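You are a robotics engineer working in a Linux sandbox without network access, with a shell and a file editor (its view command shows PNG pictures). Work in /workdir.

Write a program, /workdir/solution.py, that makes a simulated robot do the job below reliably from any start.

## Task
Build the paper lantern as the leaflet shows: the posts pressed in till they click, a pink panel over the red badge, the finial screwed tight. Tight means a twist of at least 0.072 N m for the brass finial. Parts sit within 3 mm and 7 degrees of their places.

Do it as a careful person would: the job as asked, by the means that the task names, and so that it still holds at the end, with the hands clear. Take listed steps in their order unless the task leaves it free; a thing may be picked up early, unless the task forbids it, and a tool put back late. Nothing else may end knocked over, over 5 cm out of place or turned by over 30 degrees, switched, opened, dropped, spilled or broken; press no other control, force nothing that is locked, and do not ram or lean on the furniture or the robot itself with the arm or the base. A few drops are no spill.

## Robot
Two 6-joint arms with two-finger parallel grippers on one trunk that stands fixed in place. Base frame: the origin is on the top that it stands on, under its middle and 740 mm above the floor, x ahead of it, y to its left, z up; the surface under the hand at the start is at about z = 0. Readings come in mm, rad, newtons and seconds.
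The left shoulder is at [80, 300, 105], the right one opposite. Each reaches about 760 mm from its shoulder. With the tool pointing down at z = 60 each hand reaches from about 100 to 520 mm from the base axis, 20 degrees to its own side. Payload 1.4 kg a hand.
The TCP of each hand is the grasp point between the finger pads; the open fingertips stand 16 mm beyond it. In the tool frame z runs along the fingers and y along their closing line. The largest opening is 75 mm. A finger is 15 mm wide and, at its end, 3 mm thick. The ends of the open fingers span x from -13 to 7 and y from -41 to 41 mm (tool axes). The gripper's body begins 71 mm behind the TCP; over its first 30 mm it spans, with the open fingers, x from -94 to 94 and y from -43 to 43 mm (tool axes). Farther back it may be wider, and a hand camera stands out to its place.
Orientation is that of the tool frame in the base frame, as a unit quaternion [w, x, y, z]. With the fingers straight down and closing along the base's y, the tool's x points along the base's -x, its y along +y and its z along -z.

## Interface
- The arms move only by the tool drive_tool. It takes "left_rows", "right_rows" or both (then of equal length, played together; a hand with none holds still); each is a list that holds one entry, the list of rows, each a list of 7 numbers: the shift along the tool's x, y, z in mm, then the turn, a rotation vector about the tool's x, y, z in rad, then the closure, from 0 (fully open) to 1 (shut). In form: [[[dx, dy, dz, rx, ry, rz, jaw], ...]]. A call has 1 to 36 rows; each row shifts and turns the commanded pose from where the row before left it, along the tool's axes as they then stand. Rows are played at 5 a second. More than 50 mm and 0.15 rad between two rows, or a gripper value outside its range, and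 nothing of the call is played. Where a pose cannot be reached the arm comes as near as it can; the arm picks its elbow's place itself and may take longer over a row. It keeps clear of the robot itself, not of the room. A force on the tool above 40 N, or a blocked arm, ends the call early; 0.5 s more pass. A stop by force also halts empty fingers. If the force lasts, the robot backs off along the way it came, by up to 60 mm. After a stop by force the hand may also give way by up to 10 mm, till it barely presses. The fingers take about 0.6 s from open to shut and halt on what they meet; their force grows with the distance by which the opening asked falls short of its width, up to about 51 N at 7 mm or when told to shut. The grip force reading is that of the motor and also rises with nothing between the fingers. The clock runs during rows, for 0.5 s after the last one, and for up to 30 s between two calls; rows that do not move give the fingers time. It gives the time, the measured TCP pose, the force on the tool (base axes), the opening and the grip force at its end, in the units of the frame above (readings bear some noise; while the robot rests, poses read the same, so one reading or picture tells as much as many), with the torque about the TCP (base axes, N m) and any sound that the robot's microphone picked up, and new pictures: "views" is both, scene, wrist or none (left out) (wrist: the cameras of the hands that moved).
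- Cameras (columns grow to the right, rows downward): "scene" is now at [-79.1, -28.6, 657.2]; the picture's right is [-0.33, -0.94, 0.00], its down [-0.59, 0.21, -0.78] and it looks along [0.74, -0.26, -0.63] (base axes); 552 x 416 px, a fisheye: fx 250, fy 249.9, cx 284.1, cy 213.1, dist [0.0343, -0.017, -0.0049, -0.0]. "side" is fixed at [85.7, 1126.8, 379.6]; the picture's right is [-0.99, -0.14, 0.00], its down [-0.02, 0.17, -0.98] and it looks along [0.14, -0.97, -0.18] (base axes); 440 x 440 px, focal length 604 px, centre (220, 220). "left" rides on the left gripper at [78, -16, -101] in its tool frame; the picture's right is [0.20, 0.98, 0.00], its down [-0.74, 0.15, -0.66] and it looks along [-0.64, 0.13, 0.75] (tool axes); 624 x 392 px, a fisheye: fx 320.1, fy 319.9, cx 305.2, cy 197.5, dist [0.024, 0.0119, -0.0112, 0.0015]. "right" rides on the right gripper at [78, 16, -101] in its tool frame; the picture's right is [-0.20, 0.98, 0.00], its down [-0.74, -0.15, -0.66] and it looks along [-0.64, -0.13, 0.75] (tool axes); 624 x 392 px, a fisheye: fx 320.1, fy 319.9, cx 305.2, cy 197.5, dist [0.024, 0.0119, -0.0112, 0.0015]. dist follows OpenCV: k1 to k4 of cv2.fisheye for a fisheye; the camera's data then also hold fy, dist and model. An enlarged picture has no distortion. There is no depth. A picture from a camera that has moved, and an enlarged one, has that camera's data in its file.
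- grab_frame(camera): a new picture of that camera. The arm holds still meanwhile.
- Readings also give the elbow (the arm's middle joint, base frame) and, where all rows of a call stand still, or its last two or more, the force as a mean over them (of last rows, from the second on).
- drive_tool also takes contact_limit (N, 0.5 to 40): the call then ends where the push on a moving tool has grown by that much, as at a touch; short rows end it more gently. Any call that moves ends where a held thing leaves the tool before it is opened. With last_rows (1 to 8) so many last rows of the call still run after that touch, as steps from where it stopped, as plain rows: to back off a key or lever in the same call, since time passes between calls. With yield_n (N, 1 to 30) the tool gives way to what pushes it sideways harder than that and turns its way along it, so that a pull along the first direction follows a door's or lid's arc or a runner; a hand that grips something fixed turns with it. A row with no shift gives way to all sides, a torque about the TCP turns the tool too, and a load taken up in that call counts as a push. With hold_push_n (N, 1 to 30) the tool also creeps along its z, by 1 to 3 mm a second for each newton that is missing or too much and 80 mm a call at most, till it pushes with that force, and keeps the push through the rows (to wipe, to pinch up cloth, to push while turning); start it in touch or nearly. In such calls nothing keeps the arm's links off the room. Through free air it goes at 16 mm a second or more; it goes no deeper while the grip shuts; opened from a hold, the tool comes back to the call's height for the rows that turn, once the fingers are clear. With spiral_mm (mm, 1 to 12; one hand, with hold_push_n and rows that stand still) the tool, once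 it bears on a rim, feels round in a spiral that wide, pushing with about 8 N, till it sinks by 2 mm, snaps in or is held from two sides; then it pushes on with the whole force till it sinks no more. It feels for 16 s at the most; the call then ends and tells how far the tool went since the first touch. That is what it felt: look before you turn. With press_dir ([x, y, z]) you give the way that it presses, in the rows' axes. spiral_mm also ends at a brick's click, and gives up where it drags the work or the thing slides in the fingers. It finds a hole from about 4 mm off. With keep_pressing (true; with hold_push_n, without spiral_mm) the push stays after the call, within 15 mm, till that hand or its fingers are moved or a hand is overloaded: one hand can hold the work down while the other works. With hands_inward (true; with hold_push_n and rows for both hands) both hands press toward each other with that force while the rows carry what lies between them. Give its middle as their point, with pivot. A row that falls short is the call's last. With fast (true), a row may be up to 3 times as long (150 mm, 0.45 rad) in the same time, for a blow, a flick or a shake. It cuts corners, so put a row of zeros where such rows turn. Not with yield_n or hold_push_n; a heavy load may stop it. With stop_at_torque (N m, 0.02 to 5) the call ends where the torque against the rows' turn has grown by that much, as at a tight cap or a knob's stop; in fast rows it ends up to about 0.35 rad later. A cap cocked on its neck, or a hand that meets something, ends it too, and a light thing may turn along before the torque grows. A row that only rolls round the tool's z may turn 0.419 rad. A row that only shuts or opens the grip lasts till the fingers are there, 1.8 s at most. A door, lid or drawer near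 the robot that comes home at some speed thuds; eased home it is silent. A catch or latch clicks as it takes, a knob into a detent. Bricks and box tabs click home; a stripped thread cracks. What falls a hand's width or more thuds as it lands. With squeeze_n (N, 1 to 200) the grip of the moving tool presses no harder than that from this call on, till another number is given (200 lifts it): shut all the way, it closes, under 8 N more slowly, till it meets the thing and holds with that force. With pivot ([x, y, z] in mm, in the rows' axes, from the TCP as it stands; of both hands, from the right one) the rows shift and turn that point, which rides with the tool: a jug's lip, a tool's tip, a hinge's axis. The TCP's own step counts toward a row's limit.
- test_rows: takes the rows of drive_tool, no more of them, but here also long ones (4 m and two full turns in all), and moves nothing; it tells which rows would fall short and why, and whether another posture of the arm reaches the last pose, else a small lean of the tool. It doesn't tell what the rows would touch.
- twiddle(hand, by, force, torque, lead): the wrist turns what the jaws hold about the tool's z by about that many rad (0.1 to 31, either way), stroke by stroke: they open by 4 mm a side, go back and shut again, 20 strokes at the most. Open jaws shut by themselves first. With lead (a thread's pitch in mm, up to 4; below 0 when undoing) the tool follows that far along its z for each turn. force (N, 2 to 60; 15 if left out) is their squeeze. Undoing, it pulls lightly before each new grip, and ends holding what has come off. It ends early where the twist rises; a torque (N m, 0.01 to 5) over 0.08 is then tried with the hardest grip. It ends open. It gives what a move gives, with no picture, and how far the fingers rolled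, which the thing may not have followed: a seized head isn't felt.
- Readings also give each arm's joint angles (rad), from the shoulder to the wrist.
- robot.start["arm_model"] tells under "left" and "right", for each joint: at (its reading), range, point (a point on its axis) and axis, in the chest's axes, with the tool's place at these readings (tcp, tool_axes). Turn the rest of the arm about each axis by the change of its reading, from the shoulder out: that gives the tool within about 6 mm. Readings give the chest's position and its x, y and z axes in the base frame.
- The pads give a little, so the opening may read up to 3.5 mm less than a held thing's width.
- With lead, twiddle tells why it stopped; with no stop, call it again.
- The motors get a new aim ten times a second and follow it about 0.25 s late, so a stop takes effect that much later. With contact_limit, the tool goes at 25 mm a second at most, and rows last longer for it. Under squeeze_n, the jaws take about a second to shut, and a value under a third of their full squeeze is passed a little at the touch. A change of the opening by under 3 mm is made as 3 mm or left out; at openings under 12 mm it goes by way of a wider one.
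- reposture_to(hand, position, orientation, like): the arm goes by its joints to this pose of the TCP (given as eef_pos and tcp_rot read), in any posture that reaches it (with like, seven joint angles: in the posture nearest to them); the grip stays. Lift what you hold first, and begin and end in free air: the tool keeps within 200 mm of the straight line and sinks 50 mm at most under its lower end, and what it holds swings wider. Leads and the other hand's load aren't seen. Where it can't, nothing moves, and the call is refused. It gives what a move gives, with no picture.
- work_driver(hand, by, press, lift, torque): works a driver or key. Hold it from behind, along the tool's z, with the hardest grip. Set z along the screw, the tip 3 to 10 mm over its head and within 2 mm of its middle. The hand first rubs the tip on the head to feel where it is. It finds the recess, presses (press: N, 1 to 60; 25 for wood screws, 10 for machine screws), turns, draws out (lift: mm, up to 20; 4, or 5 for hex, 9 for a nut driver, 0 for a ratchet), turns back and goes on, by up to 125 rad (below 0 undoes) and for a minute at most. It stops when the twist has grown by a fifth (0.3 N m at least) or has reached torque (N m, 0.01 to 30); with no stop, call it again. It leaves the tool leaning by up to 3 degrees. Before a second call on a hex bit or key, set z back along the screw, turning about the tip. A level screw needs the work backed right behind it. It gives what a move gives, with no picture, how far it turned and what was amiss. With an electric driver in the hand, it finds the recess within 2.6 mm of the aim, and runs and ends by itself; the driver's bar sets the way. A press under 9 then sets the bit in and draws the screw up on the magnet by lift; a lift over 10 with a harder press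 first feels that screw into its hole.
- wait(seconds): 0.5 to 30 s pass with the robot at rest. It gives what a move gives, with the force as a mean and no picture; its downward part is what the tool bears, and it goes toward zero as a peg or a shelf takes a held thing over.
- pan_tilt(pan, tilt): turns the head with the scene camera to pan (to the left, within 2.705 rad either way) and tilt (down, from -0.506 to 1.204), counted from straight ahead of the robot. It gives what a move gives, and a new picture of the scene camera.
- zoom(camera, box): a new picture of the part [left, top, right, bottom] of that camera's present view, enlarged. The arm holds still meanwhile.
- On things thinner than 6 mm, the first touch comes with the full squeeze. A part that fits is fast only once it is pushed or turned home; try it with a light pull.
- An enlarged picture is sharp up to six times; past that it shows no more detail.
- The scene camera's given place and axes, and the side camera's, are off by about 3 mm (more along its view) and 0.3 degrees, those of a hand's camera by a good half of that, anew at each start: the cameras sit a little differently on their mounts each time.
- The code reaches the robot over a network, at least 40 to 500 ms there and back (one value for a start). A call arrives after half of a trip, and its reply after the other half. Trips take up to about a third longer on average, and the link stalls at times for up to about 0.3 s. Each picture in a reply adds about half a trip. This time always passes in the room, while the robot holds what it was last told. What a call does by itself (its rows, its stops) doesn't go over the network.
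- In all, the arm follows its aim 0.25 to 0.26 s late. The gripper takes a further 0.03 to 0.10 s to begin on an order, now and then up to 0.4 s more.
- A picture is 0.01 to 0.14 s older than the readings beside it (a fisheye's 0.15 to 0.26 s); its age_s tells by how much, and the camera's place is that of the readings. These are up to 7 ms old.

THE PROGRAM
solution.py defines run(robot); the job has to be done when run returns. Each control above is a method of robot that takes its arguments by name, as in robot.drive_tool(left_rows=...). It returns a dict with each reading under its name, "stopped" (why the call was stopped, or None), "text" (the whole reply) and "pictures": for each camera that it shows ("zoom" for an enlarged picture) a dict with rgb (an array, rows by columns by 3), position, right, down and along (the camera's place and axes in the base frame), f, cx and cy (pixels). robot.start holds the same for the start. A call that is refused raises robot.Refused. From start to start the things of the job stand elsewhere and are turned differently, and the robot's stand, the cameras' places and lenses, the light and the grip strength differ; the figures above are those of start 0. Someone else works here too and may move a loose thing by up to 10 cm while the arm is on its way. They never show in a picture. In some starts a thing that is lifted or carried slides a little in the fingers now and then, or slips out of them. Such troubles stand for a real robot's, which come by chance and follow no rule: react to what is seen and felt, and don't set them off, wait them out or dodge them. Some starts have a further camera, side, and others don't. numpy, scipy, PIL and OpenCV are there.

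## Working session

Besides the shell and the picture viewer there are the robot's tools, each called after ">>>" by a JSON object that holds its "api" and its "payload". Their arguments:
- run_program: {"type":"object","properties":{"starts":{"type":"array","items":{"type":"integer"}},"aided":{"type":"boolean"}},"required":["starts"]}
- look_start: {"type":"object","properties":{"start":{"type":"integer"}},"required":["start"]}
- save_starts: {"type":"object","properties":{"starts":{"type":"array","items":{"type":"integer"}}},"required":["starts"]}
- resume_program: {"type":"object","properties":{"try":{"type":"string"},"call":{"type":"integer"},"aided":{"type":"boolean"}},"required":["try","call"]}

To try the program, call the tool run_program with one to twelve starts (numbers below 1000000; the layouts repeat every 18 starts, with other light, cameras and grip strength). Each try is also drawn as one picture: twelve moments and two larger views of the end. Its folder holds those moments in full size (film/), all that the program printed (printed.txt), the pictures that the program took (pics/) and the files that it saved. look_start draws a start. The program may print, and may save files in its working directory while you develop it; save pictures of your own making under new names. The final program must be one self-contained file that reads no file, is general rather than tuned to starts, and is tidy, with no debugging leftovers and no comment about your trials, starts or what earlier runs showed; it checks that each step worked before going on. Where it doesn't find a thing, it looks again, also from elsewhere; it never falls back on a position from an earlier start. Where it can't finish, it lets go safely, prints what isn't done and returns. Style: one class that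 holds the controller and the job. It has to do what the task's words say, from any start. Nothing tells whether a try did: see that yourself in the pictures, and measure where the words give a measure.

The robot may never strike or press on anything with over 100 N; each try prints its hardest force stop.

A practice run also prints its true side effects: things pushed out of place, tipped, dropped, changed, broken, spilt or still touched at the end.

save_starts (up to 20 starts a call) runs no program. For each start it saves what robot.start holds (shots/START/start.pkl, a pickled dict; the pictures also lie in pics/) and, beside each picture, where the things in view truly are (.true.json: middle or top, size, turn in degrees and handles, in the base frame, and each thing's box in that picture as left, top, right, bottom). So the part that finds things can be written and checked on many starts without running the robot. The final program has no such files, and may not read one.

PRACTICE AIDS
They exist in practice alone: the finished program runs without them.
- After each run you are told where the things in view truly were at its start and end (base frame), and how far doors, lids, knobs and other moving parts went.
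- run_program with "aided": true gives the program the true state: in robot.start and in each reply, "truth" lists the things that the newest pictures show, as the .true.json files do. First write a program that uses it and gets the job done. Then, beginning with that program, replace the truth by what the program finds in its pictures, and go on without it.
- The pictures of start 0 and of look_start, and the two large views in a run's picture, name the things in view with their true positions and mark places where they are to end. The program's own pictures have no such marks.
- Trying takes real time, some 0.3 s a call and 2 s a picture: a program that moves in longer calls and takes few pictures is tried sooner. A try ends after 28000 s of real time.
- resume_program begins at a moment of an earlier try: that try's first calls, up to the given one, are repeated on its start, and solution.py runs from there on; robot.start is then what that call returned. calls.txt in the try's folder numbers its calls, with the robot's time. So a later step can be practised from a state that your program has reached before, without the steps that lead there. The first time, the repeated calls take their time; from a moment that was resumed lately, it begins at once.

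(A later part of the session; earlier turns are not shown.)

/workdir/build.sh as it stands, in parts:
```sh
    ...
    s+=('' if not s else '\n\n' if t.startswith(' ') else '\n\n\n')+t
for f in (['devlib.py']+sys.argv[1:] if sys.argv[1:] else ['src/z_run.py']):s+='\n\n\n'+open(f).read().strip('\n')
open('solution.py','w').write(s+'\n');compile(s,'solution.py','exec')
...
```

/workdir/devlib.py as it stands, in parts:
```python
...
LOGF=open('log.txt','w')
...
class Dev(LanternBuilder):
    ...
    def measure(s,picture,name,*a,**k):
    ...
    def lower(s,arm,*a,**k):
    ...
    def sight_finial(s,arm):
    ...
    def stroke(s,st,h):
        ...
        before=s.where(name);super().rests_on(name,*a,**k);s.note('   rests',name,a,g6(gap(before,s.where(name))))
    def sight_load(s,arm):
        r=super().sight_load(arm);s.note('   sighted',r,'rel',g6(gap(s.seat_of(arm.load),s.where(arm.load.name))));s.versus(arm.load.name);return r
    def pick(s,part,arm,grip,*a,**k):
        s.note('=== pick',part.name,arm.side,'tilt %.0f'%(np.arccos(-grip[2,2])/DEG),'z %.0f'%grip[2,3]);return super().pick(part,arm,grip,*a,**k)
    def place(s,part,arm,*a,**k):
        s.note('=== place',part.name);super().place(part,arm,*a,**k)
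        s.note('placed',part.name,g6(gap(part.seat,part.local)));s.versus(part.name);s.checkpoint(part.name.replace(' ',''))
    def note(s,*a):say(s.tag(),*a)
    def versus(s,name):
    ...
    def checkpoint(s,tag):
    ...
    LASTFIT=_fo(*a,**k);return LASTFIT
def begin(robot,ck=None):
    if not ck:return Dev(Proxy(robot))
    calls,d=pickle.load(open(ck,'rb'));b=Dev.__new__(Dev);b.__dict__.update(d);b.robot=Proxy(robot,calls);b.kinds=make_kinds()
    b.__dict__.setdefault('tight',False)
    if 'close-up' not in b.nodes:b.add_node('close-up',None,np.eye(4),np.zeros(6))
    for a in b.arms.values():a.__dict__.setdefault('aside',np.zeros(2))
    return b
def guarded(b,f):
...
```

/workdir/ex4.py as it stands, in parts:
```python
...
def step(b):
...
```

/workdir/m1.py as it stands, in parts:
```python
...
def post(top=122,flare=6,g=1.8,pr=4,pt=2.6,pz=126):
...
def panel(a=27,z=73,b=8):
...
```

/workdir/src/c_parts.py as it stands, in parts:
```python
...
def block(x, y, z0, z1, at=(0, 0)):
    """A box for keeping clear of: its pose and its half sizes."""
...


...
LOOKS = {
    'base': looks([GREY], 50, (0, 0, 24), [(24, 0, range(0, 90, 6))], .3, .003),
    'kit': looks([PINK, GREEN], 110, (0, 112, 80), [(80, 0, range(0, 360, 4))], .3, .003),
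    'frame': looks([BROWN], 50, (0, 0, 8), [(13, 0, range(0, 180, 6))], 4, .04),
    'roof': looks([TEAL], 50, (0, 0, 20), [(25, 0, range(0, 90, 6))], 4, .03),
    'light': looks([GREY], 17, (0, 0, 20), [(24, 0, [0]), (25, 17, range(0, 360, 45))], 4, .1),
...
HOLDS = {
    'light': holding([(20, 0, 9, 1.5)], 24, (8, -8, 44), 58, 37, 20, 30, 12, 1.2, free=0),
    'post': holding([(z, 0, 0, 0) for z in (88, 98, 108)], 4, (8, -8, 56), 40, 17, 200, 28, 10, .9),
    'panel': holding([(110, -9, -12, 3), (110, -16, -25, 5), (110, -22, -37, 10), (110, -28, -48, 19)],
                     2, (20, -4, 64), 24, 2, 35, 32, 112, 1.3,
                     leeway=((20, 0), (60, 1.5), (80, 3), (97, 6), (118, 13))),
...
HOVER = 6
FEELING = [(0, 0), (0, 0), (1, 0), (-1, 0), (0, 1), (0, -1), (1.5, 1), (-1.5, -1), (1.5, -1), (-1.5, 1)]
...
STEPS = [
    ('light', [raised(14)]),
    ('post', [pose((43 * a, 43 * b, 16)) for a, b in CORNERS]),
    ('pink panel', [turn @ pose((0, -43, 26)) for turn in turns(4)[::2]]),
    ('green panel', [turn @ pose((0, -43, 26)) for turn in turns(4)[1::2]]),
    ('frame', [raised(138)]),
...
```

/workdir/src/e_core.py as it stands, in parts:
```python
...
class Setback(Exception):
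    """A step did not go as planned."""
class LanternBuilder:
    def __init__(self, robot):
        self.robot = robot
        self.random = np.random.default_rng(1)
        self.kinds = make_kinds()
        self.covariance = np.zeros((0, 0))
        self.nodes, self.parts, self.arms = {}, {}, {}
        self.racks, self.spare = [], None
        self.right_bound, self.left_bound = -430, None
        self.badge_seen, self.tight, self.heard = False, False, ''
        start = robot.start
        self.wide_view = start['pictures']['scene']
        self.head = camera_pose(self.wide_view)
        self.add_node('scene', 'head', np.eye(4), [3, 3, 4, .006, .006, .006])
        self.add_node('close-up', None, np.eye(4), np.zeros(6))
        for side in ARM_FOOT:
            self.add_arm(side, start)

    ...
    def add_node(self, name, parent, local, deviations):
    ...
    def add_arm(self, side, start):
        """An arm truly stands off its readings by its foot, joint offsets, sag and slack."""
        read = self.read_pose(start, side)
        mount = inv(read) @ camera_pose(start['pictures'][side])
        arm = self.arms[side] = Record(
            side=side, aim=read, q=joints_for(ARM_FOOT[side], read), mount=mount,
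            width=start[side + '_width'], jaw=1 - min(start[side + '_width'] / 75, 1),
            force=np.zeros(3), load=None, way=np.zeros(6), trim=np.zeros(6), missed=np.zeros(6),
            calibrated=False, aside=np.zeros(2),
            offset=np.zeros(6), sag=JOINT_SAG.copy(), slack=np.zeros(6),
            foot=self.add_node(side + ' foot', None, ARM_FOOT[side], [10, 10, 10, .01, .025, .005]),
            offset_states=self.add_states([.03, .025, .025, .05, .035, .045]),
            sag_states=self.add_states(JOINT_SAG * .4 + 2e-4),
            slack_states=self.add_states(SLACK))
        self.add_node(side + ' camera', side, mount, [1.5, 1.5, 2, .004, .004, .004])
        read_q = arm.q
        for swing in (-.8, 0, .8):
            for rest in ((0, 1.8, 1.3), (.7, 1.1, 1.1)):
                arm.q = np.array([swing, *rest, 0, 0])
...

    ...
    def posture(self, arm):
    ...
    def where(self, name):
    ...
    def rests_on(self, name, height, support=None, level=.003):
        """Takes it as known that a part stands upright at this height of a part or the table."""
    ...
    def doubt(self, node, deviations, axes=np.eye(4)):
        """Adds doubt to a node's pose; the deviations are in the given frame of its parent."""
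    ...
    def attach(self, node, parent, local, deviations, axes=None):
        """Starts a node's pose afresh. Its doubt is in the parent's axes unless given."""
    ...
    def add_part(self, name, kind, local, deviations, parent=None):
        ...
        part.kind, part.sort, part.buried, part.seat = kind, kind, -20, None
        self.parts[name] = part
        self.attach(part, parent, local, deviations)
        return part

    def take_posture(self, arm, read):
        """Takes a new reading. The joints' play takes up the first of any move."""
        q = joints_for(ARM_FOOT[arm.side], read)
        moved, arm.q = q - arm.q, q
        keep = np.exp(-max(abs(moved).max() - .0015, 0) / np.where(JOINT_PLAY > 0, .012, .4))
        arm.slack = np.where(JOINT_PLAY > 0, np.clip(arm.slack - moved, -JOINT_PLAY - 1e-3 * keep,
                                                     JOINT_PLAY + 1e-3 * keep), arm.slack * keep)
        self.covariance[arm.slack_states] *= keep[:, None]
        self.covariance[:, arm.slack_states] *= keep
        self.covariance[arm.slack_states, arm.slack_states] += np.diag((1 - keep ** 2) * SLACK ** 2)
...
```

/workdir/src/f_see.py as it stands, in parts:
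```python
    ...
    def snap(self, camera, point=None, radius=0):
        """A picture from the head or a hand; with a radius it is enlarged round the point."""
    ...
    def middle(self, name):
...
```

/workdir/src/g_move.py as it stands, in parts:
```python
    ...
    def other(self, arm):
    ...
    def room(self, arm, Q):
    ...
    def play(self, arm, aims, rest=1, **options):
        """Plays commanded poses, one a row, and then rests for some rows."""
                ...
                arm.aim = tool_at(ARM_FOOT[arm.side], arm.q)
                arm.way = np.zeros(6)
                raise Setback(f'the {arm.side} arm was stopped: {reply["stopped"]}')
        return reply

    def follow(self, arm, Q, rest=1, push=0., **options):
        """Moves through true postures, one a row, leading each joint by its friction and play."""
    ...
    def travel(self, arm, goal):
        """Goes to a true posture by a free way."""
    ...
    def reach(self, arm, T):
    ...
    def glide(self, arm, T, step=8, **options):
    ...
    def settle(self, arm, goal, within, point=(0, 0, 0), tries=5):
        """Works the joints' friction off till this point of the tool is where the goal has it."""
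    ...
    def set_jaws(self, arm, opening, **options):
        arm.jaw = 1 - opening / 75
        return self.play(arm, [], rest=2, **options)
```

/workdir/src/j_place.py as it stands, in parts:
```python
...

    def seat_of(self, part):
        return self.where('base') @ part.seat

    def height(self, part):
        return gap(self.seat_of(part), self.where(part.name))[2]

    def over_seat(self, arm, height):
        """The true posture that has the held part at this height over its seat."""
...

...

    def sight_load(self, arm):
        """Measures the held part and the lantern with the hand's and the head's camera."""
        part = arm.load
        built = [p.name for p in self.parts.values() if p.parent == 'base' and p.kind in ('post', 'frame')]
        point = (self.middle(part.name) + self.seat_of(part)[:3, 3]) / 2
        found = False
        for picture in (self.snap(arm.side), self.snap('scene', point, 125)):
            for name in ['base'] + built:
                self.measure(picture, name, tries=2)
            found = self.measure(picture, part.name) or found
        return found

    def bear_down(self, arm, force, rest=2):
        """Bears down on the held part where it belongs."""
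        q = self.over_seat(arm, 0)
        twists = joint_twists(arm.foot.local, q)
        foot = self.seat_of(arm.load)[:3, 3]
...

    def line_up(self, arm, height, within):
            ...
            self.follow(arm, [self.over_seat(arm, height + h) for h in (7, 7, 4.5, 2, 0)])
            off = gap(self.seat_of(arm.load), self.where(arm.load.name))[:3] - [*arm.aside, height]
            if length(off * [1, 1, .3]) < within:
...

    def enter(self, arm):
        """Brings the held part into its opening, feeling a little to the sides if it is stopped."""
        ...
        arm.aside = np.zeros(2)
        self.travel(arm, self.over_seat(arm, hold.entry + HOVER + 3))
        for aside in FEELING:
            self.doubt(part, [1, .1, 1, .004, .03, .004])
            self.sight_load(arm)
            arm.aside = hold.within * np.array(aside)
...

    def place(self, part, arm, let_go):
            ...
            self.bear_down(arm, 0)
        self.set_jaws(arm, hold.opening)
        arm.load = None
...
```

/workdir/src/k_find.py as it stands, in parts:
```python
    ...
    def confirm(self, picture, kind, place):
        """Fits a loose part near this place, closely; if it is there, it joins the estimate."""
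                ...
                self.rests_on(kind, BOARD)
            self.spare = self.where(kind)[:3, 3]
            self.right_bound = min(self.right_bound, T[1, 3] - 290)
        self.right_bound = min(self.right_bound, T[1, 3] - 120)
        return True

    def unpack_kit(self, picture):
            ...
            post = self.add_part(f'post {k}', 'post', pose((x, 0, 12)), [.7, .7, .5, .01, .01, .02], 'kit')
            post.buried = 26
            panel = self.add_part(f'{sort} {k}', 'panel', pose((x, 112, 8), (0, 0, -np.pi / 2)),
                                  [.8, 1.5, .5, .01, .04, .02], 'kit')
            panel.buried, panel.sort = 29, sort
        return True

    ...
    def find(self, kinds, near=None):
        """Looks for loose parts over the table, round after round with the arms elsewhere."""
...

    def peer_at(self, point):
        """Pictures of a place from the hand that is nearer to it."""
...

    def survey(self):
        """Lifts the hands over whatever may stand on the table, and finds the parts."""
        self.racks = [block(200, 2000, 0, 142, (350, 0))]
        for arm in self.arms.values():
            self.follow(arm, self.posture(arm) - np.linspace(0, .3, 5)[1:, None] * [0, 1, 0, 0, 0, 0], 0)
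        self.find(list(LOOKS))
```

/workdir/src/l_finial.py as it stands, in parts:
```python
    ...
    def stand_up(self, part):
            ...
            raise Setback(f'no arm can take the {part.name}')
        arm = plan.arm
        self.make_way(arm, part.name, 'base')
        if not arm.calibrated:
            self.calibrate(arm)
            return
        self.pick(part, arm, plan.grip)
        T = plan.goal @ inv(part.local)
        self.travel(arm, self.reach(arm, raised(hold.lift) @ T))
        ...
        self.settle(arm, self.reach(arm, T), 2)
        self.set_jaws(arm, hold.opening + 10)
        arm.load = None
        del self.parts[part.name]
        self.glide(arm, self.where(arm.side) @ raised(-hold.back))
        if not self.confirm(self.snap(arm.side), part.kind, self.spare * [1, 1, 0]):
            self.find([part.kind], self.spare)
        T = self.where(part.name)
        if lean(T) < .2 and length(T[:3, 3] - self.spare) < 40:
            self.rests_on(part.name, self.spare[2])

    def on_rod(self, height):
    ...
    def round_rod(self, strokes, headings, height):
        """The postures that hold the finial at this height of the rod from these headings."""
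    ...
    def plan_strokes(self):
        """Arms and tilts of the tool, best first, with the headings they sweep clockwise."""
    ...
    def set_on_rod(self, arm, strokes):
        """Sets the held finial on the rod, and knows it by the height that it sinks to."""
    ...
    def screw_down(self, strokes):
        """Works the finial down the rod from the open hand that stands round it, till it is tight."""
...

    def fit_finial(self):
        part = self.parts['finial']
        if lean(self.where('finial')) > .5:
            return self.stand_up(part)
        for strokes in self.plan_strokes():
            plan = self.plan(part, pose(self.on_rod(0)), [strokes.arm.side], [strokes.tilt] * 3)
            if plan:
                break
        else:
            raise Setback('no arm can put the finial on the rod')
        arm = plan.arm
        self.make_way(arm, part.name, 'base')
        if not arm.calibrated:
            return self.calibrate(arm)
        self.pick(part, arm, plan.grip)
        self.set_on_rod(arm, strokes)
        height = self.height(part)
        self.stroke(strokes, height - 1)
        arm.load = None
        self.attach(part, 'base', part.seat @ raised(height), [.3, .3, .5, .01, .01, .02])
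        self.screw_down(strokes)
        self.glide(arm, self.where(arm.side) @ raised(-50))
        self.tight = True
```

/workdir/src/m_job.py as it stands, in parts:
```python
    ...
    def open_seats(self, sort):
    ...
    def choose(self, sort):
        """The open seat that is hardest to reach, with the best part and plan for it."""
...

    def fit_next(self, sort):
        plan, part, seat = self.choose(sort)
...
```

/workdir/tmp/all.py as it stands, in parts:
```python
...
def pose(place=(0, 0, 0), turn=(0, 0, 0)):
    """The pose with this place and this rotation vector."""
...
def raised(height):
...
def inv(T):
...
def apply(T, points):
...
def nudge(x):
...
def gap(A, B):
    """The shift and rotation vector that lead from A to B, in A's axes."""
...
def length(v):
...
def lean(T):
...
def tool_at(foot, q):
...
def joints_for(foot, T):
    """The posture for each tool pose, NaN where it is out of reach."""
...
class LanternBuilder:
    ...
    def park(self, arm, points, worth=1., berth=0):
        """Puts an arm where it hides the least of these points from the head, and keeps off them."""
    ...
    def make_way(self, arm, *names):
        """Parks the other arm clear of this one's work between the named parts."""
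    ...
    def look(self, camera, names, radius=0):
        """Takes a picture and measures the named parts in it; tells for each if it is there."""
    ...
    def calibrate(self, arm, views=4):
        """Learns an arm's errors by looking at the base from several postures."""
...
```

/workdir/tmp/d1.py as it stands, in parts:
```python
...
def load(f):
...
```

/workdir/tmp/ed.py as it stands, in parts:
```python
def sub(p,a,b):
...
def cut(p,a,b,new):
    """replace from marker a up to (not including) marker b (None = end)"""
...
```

```bash
cd /workdir; cat runs/020_start1/printed.txt | head -30; grep -l "held thing left" runs/*/log.txt; grep -B5 -A5 "held thing left" runs/*/log.txt | cut -c1-220 | head -40; grep -E "^#|heard" runs/013_start1/log.txt | grep -E "===|placed|checkpoint" | head -60
```

```text
calls 525 pics 37 clock 962.7 real 793
runs/019_start1/log.txt
runs/019_start1/log.txt-   #557 t1005 r move 1 at 309.9 -114.9 214.6 qerr 6.5 8.0 -24.3 0.8 1.2 -9.6 way [ 1 -1  1 -1  1  1] trim 5.3 3.0 -5.8 -3.8 1.0 7.0 off 2.8 3.8 4.5 F 3.1 0.3 3.5 w 22.8
runs/019_start1/log.txt-   #558 t1006 r move 1 at 310.2 -114.5 214.1 qerr 4.1 9.5 -23.5 -1.5 -2.5 -15.9 way [ 1 -1  1 -1  1  1] trim 5.3 3.0 -5.8 -3.8 1.0 7.0 off 3.4 3.9 3.9 F 2.5 -0.2 2.4 w 22.8
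runs/019_start1/log.txt-   #559 t1008 r move 1 at 311.1 -113.6 214.5 qerr 3.0 8.4 -22.7 -8.1 -0.8 -15.0 way [ 1 -1  1  1  1  1] trim 5.3 3.0 -5.8 -3.8 1.0 7.0 off 4.7 4.2 4.3 F 3.2 0.4 1.6 w 23.2
runs/019_start1/log.txt-   #560 t1009 r move 1 at 312.8 -113.5 214.6 qerr 1.5 1.4 -13.9 -22.3 6.7 -13.0 way [ 1 -1  1  1  1  1] trim 5.3 3.0 -5.8 -3.8 1.0 7.0 off 6.6 3.8 4.5 F 0.8 -1.7 0.5 w 22.4
runs/019_start1/log.txt-   #561 t1011 r move 1 at 315.8 -113.4 214.5 qerr -1.5 11.7 -24.6 -19.8 17.3 -6.4 way [ 1  1 -1  1  1  1] trim 5.3 3.0 -5.8 -3.8 1.0 7.0 off 9.7 3.3 4.4 F -0.3 -2.4 0.7 w 20.8
runs/019_start1/log.txt:   #562 drive_tool ['stopped in row 4 (right hand): the held thing left the tool; the commanded pose is now the measured one']
runs/019_start1/log.txt-Traceback (most recent call last):
runs/019_start1/log.txt-  File "solution.py", line 1665, in guarded
runs/019_start1/log.txt-    try:f(b)
runs/019_start1/log.txt-        ~^^^
runs/019_start1/log.txt-  File "solution.py", line 1683, in job
--
runs/019_start1/log.txt-    r=super().follow(arm,Q,*a,**k)
runs/019_start1/log.txt-  File "solution.py", line 1017, in follow
runs/019_start1/log.txt-    reply = self.play(arm, aims, rest, **options)
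runs/019_start1/log.txt-  File "solution.py", line 999, in play
runs/019_start1/log.txt-    raise Setback(f'the {arm.side} arm was stopped: {reply["stopped"]}')
runs/019_start1/log.txt:<run_path>.Setback: the right arm was stopped: stopped in row 4 (right hand): the held thing left the tool; the commanded pose is now the measured one
runs/019_start1/log.txt-
runs/019_start1/log.txt-#562 t1012 checkpoint end call 562
#46 t72 checkpoint survey call 46
#54 t91 === pick light right tilt 28 z 28
#62 t110 === place light
#73 t127 placed light 0.1 -0.4 -0.7 | 0.1 0.0 0.0
#73 t127 checkpoint light call 73
#73 t127 === pick post 1 right tilt 8 z 88
#82 t143 === place post 1
#96 t163 placed post 1 0.1 0.2 -0.3 | -0.2 -0.1 -0.1
#96 t163 checkpoint post1 call 96
#96 t163 === pick post 2 right tilt 12 z 88
#106 t180 === place post 2
#123 t200 placed post 2 -0.0 0.1 0.2 | -0.2 -0.0 -0.1
#123 t200 checkpoint post2 call 123
#123 t200 === pick post 3 right tilt 20 z 88
#131 t213 === place post 3
#147 t238 placed post 3 0.4 0.2 0.1 | -0.3 -0.0 -0.3
#147 t238 checkpoint post3 call 147
#147 t238 === pick post 4 right tilt 32 z 88
#155 t254 === place post 4
#169 t272 placed post 4 0.1 -0.3 0.3 | 0.0 0.1 -0.6
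#169 t272 checkpoint post4 call 169
#169 t272 === pick pink panel 1 right tilt 32 z 80
#179 t292 === place pink panel 1
#192 t314 placed pink panel 1 -0.0 0.1 0.7 | -0.3 -0.0 0.1
#192 t314 checkpoint pinkpanel1 call 192
#192 t314 === pick pink panel 2 right tilt 32 z 95
#199 t328 === place pink panel 2
#212 t348 placed pink panel 2 0.0 0.0 0.0 | 0.0 0.0 0.0
#212 t348 checkpoint pinkpanel2 call 212
#212 t348 === pick green panel 3 right tilt 40 z 95
#222 t364 === place green panel 3
#235 t386 placed green panel 3 0.0 0.0 0.0 | 0.0 0.0 0.0
#235 t386 checkpoint greenpanel3 call 235
#235 t386 === pick green panel 4 right tilt 52 z 96
#246 t405 === place green panel 4
#279 t446 checkpoint end call 279
```

View /workdir/runs/020_start1/film.png

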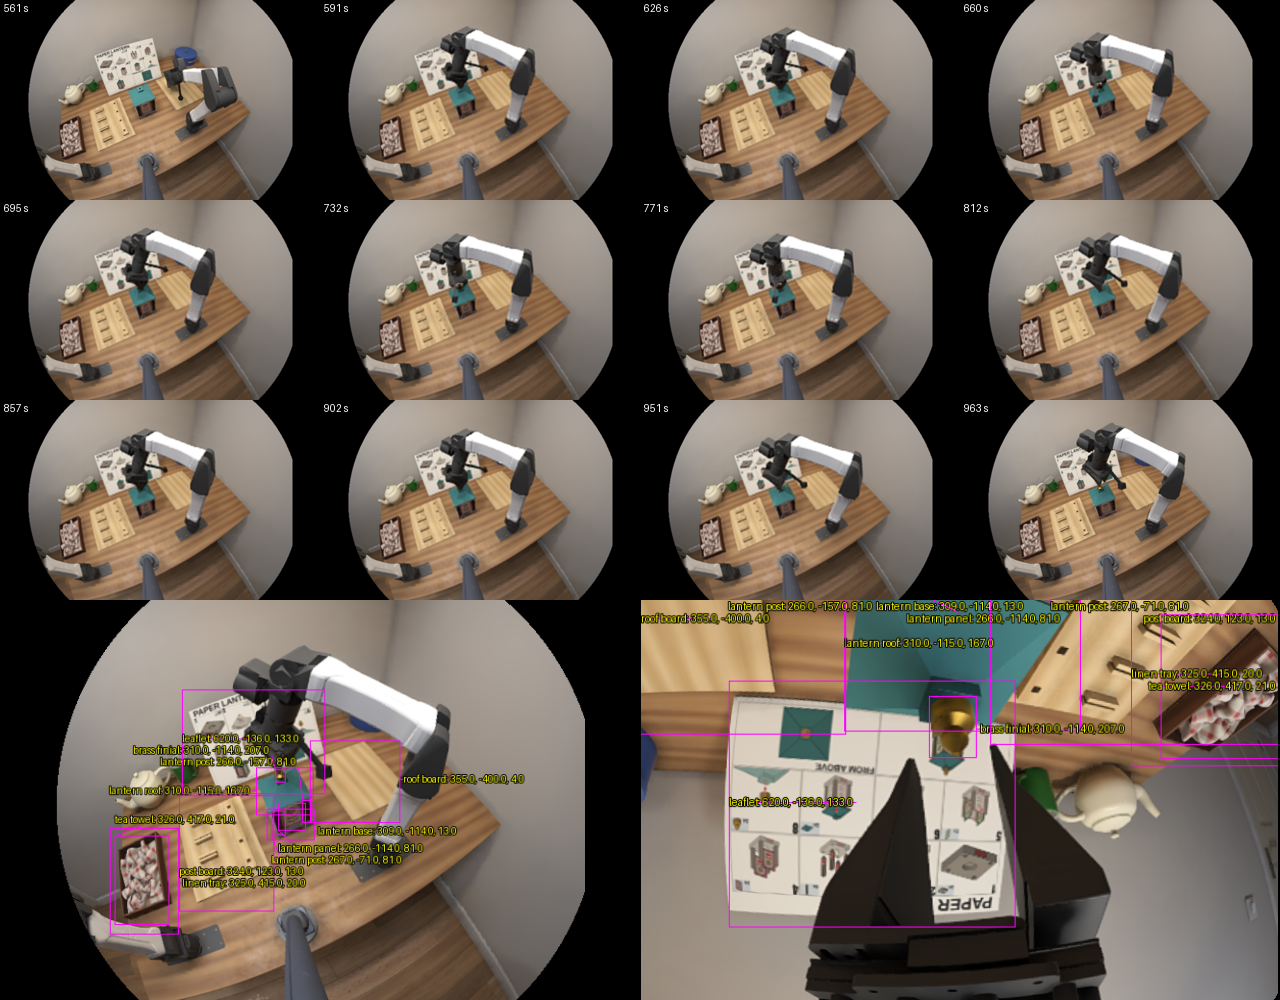

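```bash
cd /workdir; cat > tmp/e1.py <<'EOF'
exec(open('/workdir/tmp/ed.py').read())
sub('src/e_core.py',"self.nodes, self.parts, self.arms = {}, {}, {}","self.nodes, self.parts, self.lost, self.arms = {}, {}, {}, {}")
sub('src/e_core.py',"calibrated=False, aside=np.zeros(2),","calibrated=False, aside=np.zeros(2), hold=None,")
sub('src/e_core.py','''        self.parts[name] = part
        self.attach(part, parent, local, deviations)
        return part
''','''        self.parts[name] = part
        self.attach(part, parent, local, deviations)
        return part

    def lose(self, part):
        """Takes a part out of the estimate and notes where it was last."""
        self.lost[part.name] = self.middle(part.name)
        self.attach(part, None, self.where(part.name), np.zeros(6))
        del self.parts[part.name]
        for arm in self.arms.values():
            if arm.load is part:
                arm.load = None
''')
sub('src/g_move.py','''                arm.way = np.zeros(6)
''','''                arm.way = np.zeros(6)
                if arm.load and 'left the tool' in reply['stopped']:
                    self.lose(arm.load)
''')
sub('src/g_move.py','''        return self.play(arm, [], rest=2, **options)
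''','''        return self.play(arm, [], rest=2, **options)

    def draw_back(self, arm):
        """Opens the hand that stands round a part and draws it back as far as it can."""
        hold, arm.hold = arm.hold, None
        self.set_jaws(arm, hold.opening)
        backs = np.array([raised(-back) for back in np.linspace(0, hold.back, 8)[1:]])
        Q = joints_for(arm.foot.local, self.where(arm.side) @ backs)
        Q = Q[np.minimum.accumulate(self.room(arm, Q)) > -.01]
        if len(Q):
            self.follow(arm, Q)
''')
cut('src/j_place.py','    def pick(','    def seat_of','''    def sight_loose(self, arm, part):
        """Measures a part before it is taken; if it is not there, it counts as lost."""
        self.doubt(part, [1, 1, .3, .005, .005, .01], pose(part.local[:3, 3]))
        if not (self.look(arm.side, [part.name])[0] or self.look('scene', [part.name], 110)[0]):
            self.lose(part)
            raise Setback(f'the {part.name} is not where it was')

    def pick(self, part, arm, grip):
        hold = HOLDS[part.kind]
        back = raised(-hold.back)
        arm.jaw = 1 - hold.opening / 75
        self.travel(arm, self.reach(arm, self.where(part.name) @ grip @ back))
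        self.sight_loose(arm, part)
        self.settle(arm, self.reach(arm, self.where(part.name) @ grip @ back), 4)
        arm.hold = hold
        self.glide(arm, self.where(part.name) @ grip)
        if self.look(arm.side, [part.name])[0] is False:
            self.sight_loose(arm, part)
        self.settle(arm, self.reach(arm, self.where(part.name) @ grip), 1.3)
        off = gap(grip, inv(self.where(part.name)) @ self.where(arm.side))
        self.set_jaws(arm, 0, squeeze_n=hold.squeeze)
        if abs(arm.width - hold.width) > 4:
            self.lose(part)
            raise Setback(f'the {part.name} is not in the fingers')
        arm.load, part.buried = part, -20
        self.attach(part, arm.side, inv(grip @ nudge(off * [1, 0, 1, 0, 1, 0])),
                    [1.2, .4, 1.2, .015, .04, .015], np.eye(4))
        self.glide(arm, raised(hold.lift) @ self.where(arm.side), step=5)

''')
cut('src/j_place.py','    def height(','    def over_seat','''    def off_seat(self, part):
        return gap(self.seat_of(part), self.where(part.name))

    def height(self, part):
        return self.off_seat(part)[2]

''')
cut('src/j_place.py','    def sight_load(','    def bear_down','''    def sight_load(self, arm):
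        """Measures the lantern and the held part, which may have slid, with two cameras."""
        part = arm.load
        built = [p.name for p in self.parts.values() if p.parent == 'base' and p.kind in ('post', 'frame')]
        point = (self.middle(part.name) + self.seat_of(part)[:3, 3]) / 2
        pictures = self.snap(arm.side), self.snap('scene', point, 125)
        lantern = [self.measure(picture, name, tries=2) for picture in pictures for name in ['base'] + built]
        if False in lantern and not any(lantern):
            self.lose(self.parts['base'])
            raise Setback('the base is not where it was')
        for slide in (1, 5):
            self.doubt(part, slide * np.array([1, .1, 1, .002, .03, .002]))
            if any([self.measure(picture, part.name) for picture in pictures]):
                return

''')
sub('src/j_place.py',"off = gap(self.seat_of(arm.load), self.where(arm.load.name))[:3] - [*arm.aside, height]","off = self.off_seat(arm.load)[:3] - [*arm.aside, height]")
sub('src/j_place.py','''        self.travel(arm, self.over_seat(arm, hold.entry + HOVER + 3))
        for aside in FEELING:
            self.doubt(part, [1, .1, 1, .004, .03, .004])
''','''        if length(self.off_seat(part)[:2]) < 12:
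            self.lower(arm, hold.entry + HOVER + 3, step=5)
        else:
            self.travel(arm, self.over_seat(arm, hold.entry + HOVER + 3))
        for aside in FEELING:
''')
cut('src/j_place.py','    def place(',None,'''    def press_in(self, arm):
        """Bears down on the held post, harder and harder, till it clicks."""
        for force in (8, 13, 18, 24, 30, 36, 42):
            if 'snap' not in self.heard:
                self.bear_down(arm, force)
        self.bear_down(arm, 0)
        if 'snap' not in self.heard:
            raise Setback(f'the {arm.load.name} does not click')

    def place(self, arm):
        """Puts the held part on its seat, lets go and checks how it sits."""
        part, hold = arm.load, arm.hold
        self.heard = ''
        self.enter(arm)
        for height in np.linspace(self.height(part), part.let_go, 2 + int(self.height(part) / 36))[1:]:
            self.lower(arm, height, step=5)
            if self.height(part) > height + 6:
                raise Setback(f'the {part.name} sticks')
        if part.kind == 'post':
            self.press_in(arm)
        elif hold.press:
            self.bear_down(arm, hold.press)
            self.bear_down(arm, 0)
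        arm.load = None
        self.attach(part, 'base', part.seat, [.7, .7, 2, .01, .01, .015])
        self.draw_back(arm)
        self.look(arm.side, ['base', part.name])
''')
cut('src/m_job.py','    def fit_next(',None,'''    def ready(self, arm, part):
        """Clears the way for an arm. Tells if it knows its errors; if not, it learns them now."""
        self.make_way(arm, part.name, 'base')
        if arm.calibrated:
            return True
        self.calibrate(arm)
        return False

    def fit_next(self, sort):
        for arm in self.arms.values():
            if arm.load:
                return self.place(arm)
        plan, part, seat = self.choose(sort)
        if self.ready(plan.arm, part):
            part.seat, part.let_go = seat, plan.let_go
            self.pick(part, plan.arm, plan.grip)

    def recover(self):
        """Frees the empty hands and looks for what is lost."""
        for arm in self.arms.values():
            if arm.hold and not arm.load:
                self.draw_back(arm)
        for name, place in list(self.lost.items()):
            self.find_again(self.nodes[name], place)
            del self.lost[name]

    def persist(self, step, done):
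        """Repeats a step till it is done, through some setbacks."""
        setbacks = 0
        while self.lost or not done():
            try:
                self.recover()
                if not done():
                    step()
            except Setback as setback:
                print(setback)
                setbacks += 1
                if setbacks > 7:
                    raise

    def build(self):
        self.persist(self.survey, lambda: self.spare is not None and 'finial' in self.parts)
        for sort, _ in STEPS:
            self.persist(lambda: self.fit_next(sort), lambda: not self.open_seats(sort))
        self.persist(self.fit_finial, lambda: self.tight)

    def stand_clear(self):
        for arm in self.arms.values():
            if arm.hold:
                arm.load = None
                self.draw_back(arm)
            if 'base' in self.parts:
                self.make_way(self.other(arm), 'base')

    def run(self):
        try:
            self.build()
            print('The lantern is built.')
        except Setback as setback:
            print('The lantern is not finished:', setback)
        self.stand_clear()
''')
sub('src/k_find.py','''    def peer_at(''','''    def find_again(self, part, near):
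        """Looks for a lost part: one from the board first where it stood, then over the table."""
        if part.kind in LOOKS:
            return self.find([part.kind], near)
        sort = part.sort
        for arm in self.arms.values():
            self.park(arm, apply(self.where('kit') @ part.home, self.kinds[part.kind].balls[:, :3]))
        self.add_part(part.name, part.kind, part.home, [2, 2, 1, .02, .04, .03], 'kit')
        part.sort, part.buried = sort, 28
        if not self.look('scene', [part.name], 110)[0]:
            del self.parts[part.name]
            raise Setback(f'cannot find the {part.name}')

    def peer_at(''')
sub('src/k_find.py',"            post.buried = 26\n","            post.buried, post.home = 26, post.local\n")
sub('src/k_find.py',"panel.buried, panel.sort = 29, sort","panel.buried, panel.home, panel.sort = 29, panel.local, sort")
sub('src/k_find.py','''        self.racks = [block(200, 2000, 0, 142, (350, 0))]
        for arm in self.arms.values():
            self.follow(arm, self.posture(arm) - np.linspace(0, .3, 5)[1:, None] * [0, 1, 0, 0, 0, 0], 0)
        self.find(list(LOOKS))
''','''        if not self.racks:
            self.racks = [block(200, 2000, 0, 142, (350, 0))]
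            for arm in self.arms.values():
                lifts = np.linspace(0, .3, 5)[1:, None] * [0, 1, 0, 0, 0, 0]
                self.follow(arm, self.posture(arm) - lifts, 0)
        self.find(self.unseen())

    def unseen(self):
        seen = list(self.parts) + ['kit'] * (self.left_bound is not None)
        return [kind for kind in LOOKS if kind not in seen]
''')
sub('src/m_job.py',"lambda: self.spare is not None and 'finial' in self.parts","lambda: not self.unseen()")
# finial
sub('src/l_finial.py','''        arm = plan.arm
        self.make_way(arm, part.name, 'base')
        if not arm.calibrated:
            self.calibrate(arm)
            return
        self.pick(part, arm, plan.grip)
        T = plan.goal''','''        arm = plan.arm
        if not self.ready(arm, part):
            return
        self.pick(part, arm, plan.grip)
        T = plan.goal''')
sub('src/l_finial.py','''        self.set_jaws(arm, hold.opening + 10)
        arm.load = None
        del self.parts[part.name]
        self.glide(arm, self.where(arm.side) @ raised(-hold.back))
        if not self.confirm(self.snap(arm.side), part.kind, self.spare * [1, 1, 0]):
            self.find([part.kind], self.spare)
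        T = self.where(part.name)
        if lean(T) < .2 and length(T[:3, 3] - self.spare) < 40:
            self.rests_on(part.name, self.spare[2])
''','''        self.lose(part)
        self.draw_back(arm, wider=10)
        if self.confirm(self.snap(arm.side), part.kind, self.spare * [1, 1, 0]):
            del self.lost[part.name]
''')
sub('src/g_move.py','''    def draw_back(self, arm):''','''    def draw_back(self, arm, wider=0):''')
sub('src/g_move.py','''self.set_jaws(arm, hold.opening)''','''self.set_jaws(arm, hold.opening + wider)''')
sub('src/k_find.py','''            self.right_bound = min(self.right_bound, T[1, 3] - 290)
''','''            self.right_bound = min(self.right_bound, T[1, 3] - 290)
        if kind == 'finial' and lean(T) < .2 and self.spare is not None and length(T[:3, 3] - self.spare) < 40:
            self.rests_on(kind, self.spare[2])
''')
sub('src/k_find.py','''            self.spare = self.where(kind)[:3, 3]
''','''            if self.spare is None:
                self.spare = self.where(kind)[:3, 3]
''')
cut('src/l_finial.py','    def fit_finial(',None,'''    def fit_finial(self):
        """Takes the next step with the finial: stands it up, takes it, sets it on or screws it down."""
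        part, hold = self.parts['finial'], HOLDS['finial']
        if part.parent is None and lean(self.where('finial')) > .5:
            return self.stand_up(part)
        if part.parent is None:
            for self.strokes in self.plan_strokes():
                plan = self.plan(part, pose(self.on_rod(0)), [self.strokes.arm.side], [self.strokes.tilt] * 3)
                if plan:
                    return self.ready(plan.arm, part) and self.pick(part, plan.arm, plan.grip)
            raise Setback('no arm can put the finial on the rod')
        strokes, arm = self.strokes, self.strokes.arm
        if arm.load:
            self.set_on_rod(arm, strokes)
            arm.load = None
            self.attach(part, 'base', part.seat @ raised(self.height(part)), [.3, .3, .5, .01, .01, .02])
            self.stroke(strokes, self.height(part) - 1)
        else:
            T = tool_at(arm.foot.local, self.round_rod(strokes, strokes.headings[0], self.height(part)))
            arm.jaw = 1 - hold.opening / 75
            self.travel(arm, self.reach(arm, T @ raised(-hold.back)))
            self.sight_finial(arm)
            arm.hold = hold
            self.glide(arm, T)
        self.screw_down(strokes)
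        self.tight = True
''')
sub('src/e_core.py',"self.racks, self.spare = [], None","self.racks, self.spare, self.strokes = [], None, None")
sub('devlib.py','''    def place(s,part,arm,*a,**k):
        s.note('=== place',part.name);super().place(part,arm,*a,**k)''','''    def lose(s,part):
        s.note('=== LOSE',part.name);s.versus(part.name);super().lose(part)
    def recover(s):
        if s.lost:s.checkpoint('lost%d'%s.robot.calls)
        super().recover()
    def place(s,arm,*a,**k):
        part=arm.load;s.note('=== place',part.name);super().place(arm,*a,**k)''')
sub('devlib.py','''def begin(''','''_print=print
def print(*a,**k):
    _print(*a,**k)
    if 'file' not in k:_print('=== PRINT',*a,file=LOGF,flush=True)
def begin(''')
sub('devlib.py','''    b.__dict__.setdefault('tight',False)
    if 'close-up' not in b.nodes:b.add_node('close-up',None,np.eye(4),np.zeros(6))
    for a in b.arms.values():a.__dict__.setdefault('aside',np.zeros(2))
''','')
EOF
python tmp/e1.py
cat > src/z_run.py <<'EOF'
def run(robot):
    LanternBuilder(robot).run()
EOF
cat > full.py <<'EOF'
def run(robot):guarded(begin(robot),lambda b:b.run())
EOF
./build.sh full.py
```

```text
(no output)
```

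>>> {"api": "run_program", "payload": {"starts": [0], "aided": true}}

```text
start 0: the program ran to its end; ended at 9 s after 3 calls; force stops 0; side effects: none; picture: runs/021_start0/film.png
truly, at the start (base frame, mm): lantern base middle [268.0, -136.0, 13.0], turned -97.0 degrees; lantern panel middle [210.0, 110.0, 63.0], turned -82.0 degrees; lantern panel middle [349.0, 130.0, 63.0], turned -82.0 degrees; lantern panel middle [280.0, 120.0, 63.0], turned -82.0 degrees; lantern panel middle [418.0, 141.0, 63.0], turned -82.0 degrees; battery tea light middle [474.0, -384.0, 32.0], turned -89.0 degrees; top frame middle [232.0, -405.0, 39.0], turned -56.0 degrees; lantern roof middle [407.0, -483.0, 34.0], turned -170.0 degrees; lantern post middle [225.0, -1.0, 77.0], turned -82.0 degrees; lantern post middle [294.0, 9.0, 77.0], turned -82.0 degrees; lantern post middle [363.0, 19.0, 77.0], turned -82.0 degrees; lantern post middle [433.0, 30.0, 77.0], turned -82.0 degrees; brass finial middle [403.0, -665.0, 12.0], turned -108.0 degrees; tea towel middle [326.0, 367.0, 21.0], its own corners [[207.0, 438.0, 7.0], [207.0, 282.0, 19.0], [443.0, 296.0, 7.0], [443.0, 437.0, 7.0]], 32% lying open; linen tray middle [325.0, 365.0, 20.0], turned -90.0 degrees; teapot lid middle [646.0, 297.0, 129.0], turned -70.0 degrees
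truly, at the end (base frame, mm): lantern base middle [268.0, -136.0, 13.0], turned -97.0 degrees; lantern panel middle [210.0, 110.0, 63.0], turned -82.0 degrees; lantern panel middle [349.0, 130.0, 63.0], turned -82.0 degrees; lantern panel middle [280.0, 120.0, 63.0], turned -82.0 degrees; lantern panel middle [418.0, 141.0, 63.0], turned -82.0 degrees; battery tea light middle [474.0, -384.0, 32.0], turned -89.0 degrees; top frame middle [232.0, -405.0, 39.0], turned -56.0 degrees; lantern roof middle [407.0, -483.0, 34.0], turned -170.0 degrees; lantern post middle [225.0, -1.0, 77.0], turned -82.0 degrees; lantern post middle [294.0, 9.0, 77.0], turned -82.0 degrees; lantern post middle [363.0, 19.0, 77.0], turned -82.0 degrees; lantern post middle [433.0, 30.0, 77.0], turned -82.0 degrees; brass finial middle [403.0, -665.0, 12.0], turned -108.0 degrees; roof board middle [355.0, -450.0, 4.0], turned -90.0 degrees; tea towel middle [326.0, 367.0, 21.0], its own corners [[207.0, 438.0, 7.0], [207.0, 282.0, 19.0], [443.0, 296.0, 7.0], [443.0, 437.0, 7.0]], 32% lying open; linen tray middle [325.0, 365.0, 20.0], turned -90.0 degrees
no free way for the right arm
no free way for the right arm
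no free way for the right arm
no free way for the right arm
no free way for the right arm
no free way for the right arm
no free way for the right arm
no free way for the right arm
The lantern is not finished: no free way for the right arm
calls 3 pics 0 clock 8.9 real 18
```

>>> {"api": "run_program", "payload": {"starts": [3], "aided": true}}

```text
start 3: the program ran to its end; ended at 1242 s after 855 calls; force stops 0; side effects: none; picture: runs/022_start3/film.png
truly, at the start (base frame, mm): lantern base middle [307.0, 212.0, 13.0], turned -92.0 degrees; lantern panel middle [229.0, 543.0, 63.0], turned -102.0 degrees; lantern panel middle [366.0, 514.0, 63.0], turned -102.0 degrees; lantern panel middle [297.0, 529.0, 63.0], turned -102.0 degrees; lantern panel middle [434.0, 500.0, 63.0], turned -102.0 degrees; battery tea light middle [321.0, -237.0, 24.0], turned -76.0 degrees; top frame middle [159.0, -18.0, 36.0], turned -71.0 degrees; lantern roof middle [430.0, -5.0, 34.0], turned -90.0 degrees; lantern post middle [204.0, 434.0, 77.0], turned -102.0 degrees; lantern post middle [272.0, 420.0, 77.0], turned -102.0 degrees; lantern post middle [341.0, 405.0, 77.0], turned -102.0 degrees; lantern post middle [409.0, 391.0, 77.0], turned -102.0 degrees; brass finial middle [423.0, -215.0, 12.0], turned 34.0 degrees; tea towel middle [326.0, 767.0, 21.0], its own corners [[207.0, 838.0, 7.0], [207.0, 682.0, 19.0], [443.0, 696.0, 7.0], [443.0, 837.0, 7.0]], 32% lying open; post board middle [321.0, 483.0, 13.0], turned -102.0 degrees; linen tray middle [325.0, 765.0, 20.0], turned -90.0 degrees
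truly, at the end (base frame, mm): lantern base middle [307.0, 212.0, 13.0], turned -91.0 degrees; lantern panel middle [264.0, 212.0, 81.0], turned 89.0 degrees; lantern panel middle [307.0, 169.0, 81.0], turned 178.0 degrees; lantern panel middle [350.0, 210.0, 81.0], turned 88.0 degrees; lantern panel middle [309.0, 254.0, 81.0], turned 178.0 degrees; battery tea light middle [308.0, 212.0, 38.0], turned -18.0 degrees; top frame middle [307.0, 212.0, 169.0], turned 88.0 degrees; lantern roof middle [308.0, 211.0, 167.0], turned -92.0 degrees; lantern post middle [349.0, 168.0, 81.0], turned 179.0 degrees; lantern post middle [351.0, 254.0, 81.0], turned -91.0 degrees; lantern post middle [263.0, 170.0, 81.0], turned -92.0 degrees; lantern post middle [265.0, 256.0, 81.0], turned -92.0 degrees; brass finial middle [435.0, -38.0, 18.0], turned -81.0 degrees; post board middle [321.0, 483.0, 13.0], turned -102.0 degrees; roof board middle [355.0, -50.0, 4.0], turned -90.0 degrees; lid middle [630.0, -290.0, 88.0], turned -86.0 degrees
cannot find the kit
the roof is not where it was
cannot find the finial
cannot find the finial
cannot find the finial
cannot find the finial
cannot find the finial
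cannot find the finial
cannot find the finial
cannot find the finial
The lantern is not finished: cannot find the finial
calls 855 pics 565 clock 1241.7 real 1585
```

```bash
cd /workdir; head -20 runs/021_start0/log.txt | cut -c1-200; echo; grep -E "===|placed|truth|heard|stopped" runs/022_start3/log.txt | cut -c1-170 | head -120
```

```text
   #1 t2 l move 4 at 382.2 294.2 208.6 qerr -1.8 0.8 0.8 0.3 -0.5 0.0 way [ 0 -1  0  0  0  0] trim 0.0 0.0 0.0 0.0 0.0 0.0 off -0.1 -0.5 -0.5 F 6.4 2.0 2.8 w 75.0
   #2 t4 r move 4 at 181.1 -613.3 212.3 qerr 0.9 -3.4 13.4 -8.9 0.4 3.4 way [ 0 -1  0  0  0  0] trim 0.0 0.0 0.0 0.0 0.0 0.0 off 0.1 0.5 -2.4 F -0.4 2.0 -3.7 w 75.0
   #3 t9 l move 19 at 84.2 659.9 244.9 qerr 0.1 3.1 3.7 -3.1 -4.7 7.3 way [ 1  1 -1 -1 -1  1] trim 0.0 0.0 0.0 0.0 0.0 0.0 off -1.1 0.8 -1.9 F 0.2 -6.0 -7.0 w 75.0
=== PRINT no free way for the right arm
=== PRINT no free way for the right arm
=== PRINT no free way for the right arm
=== PRINT no free way for the right arm
=== PRINT no free way for the right arm
=== PRINT no free way for the right arm
=== PRINT no free way for the right arm
=== PRINT no free way for the right arm
=== PRINT The lantern is not finished: no free way for the right arm
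#3 t9 checkpoint end call 3
=== PRINT calls 3 pics 0 clock 8.9 real 18

=== PRINT cannot find the kit
#71 t136 === pick light right tilt 36 z 27
#78 t148 === place light
   truth light [309.0, 212.0, 62.0] -18.0 0 est 307.0 211.4 62.3 58.4 1.7
#92 t170 placed light -0.0 -0.4 -0.0 | 0.1 -0.0 -0.0
   truth light [308.0, 212.0, 38.0] -18.0 0 est 306.2 211.1 37.7 58.5 0.1
#104 t198 === pick post 1 left tilt 8 z 88
#111 t212 === place post 1
   truth post 1 [346.0, 168.0, 102.0] 178.0 1 est 345.4 168.0 101.1 -91.6 1.0
   #127 drive_tool ['heard: snap']
#131 t242 placed post 1 0.2 0.2 -0.2 | -0.2 0.1 0.0
   truth post 1 [349.0, 168.0, 81.0] 179.0 0 est 348.0 167.4 80.4 -91.5 0.3
#131 t242 === pick post 3 left tilt 8 z 88
#139 t255 === place post 3
   truth post 3 [263.0, 171.0, 100.0] -92.0 0 est 261.8 170.9 99.7 -1.6 0.4
   #148 drive_tool ['heard: snap']
#152 t272 placed post 3 0.3 0.0 0.0 | 0.1 0.3 0.1
   truth post 3 [263.0, 170.0, 81.0] -91.0 0 est 262.2 170.0 80.7 -1.4 0.4
#152 t272 === pick post 2 left tilt 8 z 88
#161 t287 === place post 2
   truth post 2 [352.0, 254.0, 100.0] -91.0 0 est 350.9 254.4 99.7 -1.3 0.1
   #172 drive_tool ['heard: snap']
#176 t307 placed post 2 0.2 0.2 -0.5 | -0.0 0.3 0.1
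   truth post 2 [351.0, 254.0, 81.0] -91.0 0 est 350.5 254.1 80.2 -1.4 0.3
#176 t307 === pick post 4 left tilt 8 z 88
#183 t319 === place post 4
   truth post 4 [265.0, 258.0, 99.0] -91.0 0 est 264.1 258.6 99.2 -1.2 0.3
   #193 drive_tool ['heard: snap']
#197 t337 placed post 4 0.2 0.1 -0.3 | 0.0 0.2 0.2
   truth post 4 [265.0, 256.0, 81.0] -91.0 0 est 264.4 256.3 80.5 -1.3 0.3
#197 t337 === pick pink panel 1 left tilt 20 z 81
#207 t355 === place pink panel 1
   truth pink panel 1 [253.0, 221.0, 201.0] 88.0 12 est 251.4 220.2 200.5 88.3 12.0
#222 t383 placed pink panel 1 0.0 0.0 0.0 | 0.0 0.0 0.0
   truth pink panel 1 [264.0, 212.0, 81.0] 89.0 0 est 263.0 213.3 81.2 88.5 0.0
#222 t383 === pick pink panel 2 left tilt 20 z 96
#232 t402 === place pink panel 2
   truth pink panel 2 [338.0, 216.0, 200.0] 88.0 11 est 336.2 215.7 199.5 88.2 11.4
   truth pink panel 2 [341.0, 214.0, 197.0] 88.0 11 est 339.4 214.3 196.5 88.0 10.8
#251 t436 placed pink panel 2 -0.0 0.0 0.2 | -0.0 0.0 0.3
   truth pink panel 2 [350.0, 210.0, 81.0] 88.0 0 est 349.0 211.0 81.3 88.8 0.0
#251 t436 === pick green panel 3 left tilt 24 z 95
#259 t453 === place green panel 3
   truth green panel 3 [304.0, 169.0, 203.0] 179.0 0 est 303.9 169.4 202.5 178.7 0.2
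   truth green panel 3 [305.0, 169.0, 199.0] 179.0 1 est 304.4 169.4 199.5 178.8 0.2
#277 t482 placed green panel 3 -0.1 -0.1 1.0 | 0.3 -0.0 -0.3
   truth green panel 3 [307.0, 169.0, 81.0] 178.0 0 est 305.0 169.5 82.2 178.2 0.3
#277 t482 === pick green panel 4 left tilt 20 z 96
#286 t497 === place green panel 4
   truth green panel 4 [309.0, 256.0, 202.0] 179.0 0 est 308.7 256.0 202.2 178.9 0.2
   truth green panel 4 [307.0, 256.0, 199.0] 179.0 0 est 306.4 256.4 199.3 178.7 0.5
#311 t537 placed green panel 4 0.0 0.0 0.0 | 0.0 0.0 0.0
   truth green panel 4 [309.0, 254.0, 81.0] 178.0 0 est 307.2 255.1 81.2 178.5 0.0
#312 t541 === pick frame left tilt 20 z 41
#321 t557 === place frame
   truth frame [305.0, 212.0, 182.0] 88.0 0 est 304.0 212.3 182.9 -91.9 0.2
#334 t578 placed frame -0.3 -0.3 0.4 | -0.2 0.0 0.1
   truth frame [307.0, 212.0, 169.0] 89.0 0 est 305.8 212.3 169.5 -91.4 0.2
#334 t578 === pick roof left tilt 28 z 56
#338 t583 === LOSE roof
   truth roof [393.0, -40.0, 34.0] -92.0 0 est 429.0 -5.0 33.5 0.0 0.0
=== PRINT the roof is not where it was
#345 t591 === pick roof left tilt 28 z 56
#353 t603 === place roof
   truth roof [307.0, 213.0, 229.0] -91.0 1 est 305.0 212.6 230.5 -1.5 0.9
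#368 t626 placed roof 0.4 -0.5 1.2 | 0.1 0.2 -0.2
   truth roof [308.0, 211.0, 167.0] -92.0 0 est 306.3 211.5 167.8 -1.7 0.2
#370 t632 === pick finial right tilt 92 z 9
#381 t653 === LOSE finial
   truth finial [434.0, -33.0, 22.0] 112.0 89 est 433.2 -32.0 23.9 2.9 89.9
=== PRINT cannot find the finial
=== PRINT cannot find the finial
=== PRINT cannot find the finial
=== PRINT cannot find the finial
=== PRINT cannot find the finial
=== PRINT cannot find the finial
=== PRINT cannot find the finial
=== PRINT cannot find the finial
=== PRINT The lantern is not finished: cannot find the finial
=== PRINT calls 855 pics 565 clock 1241.7 real 1585
```

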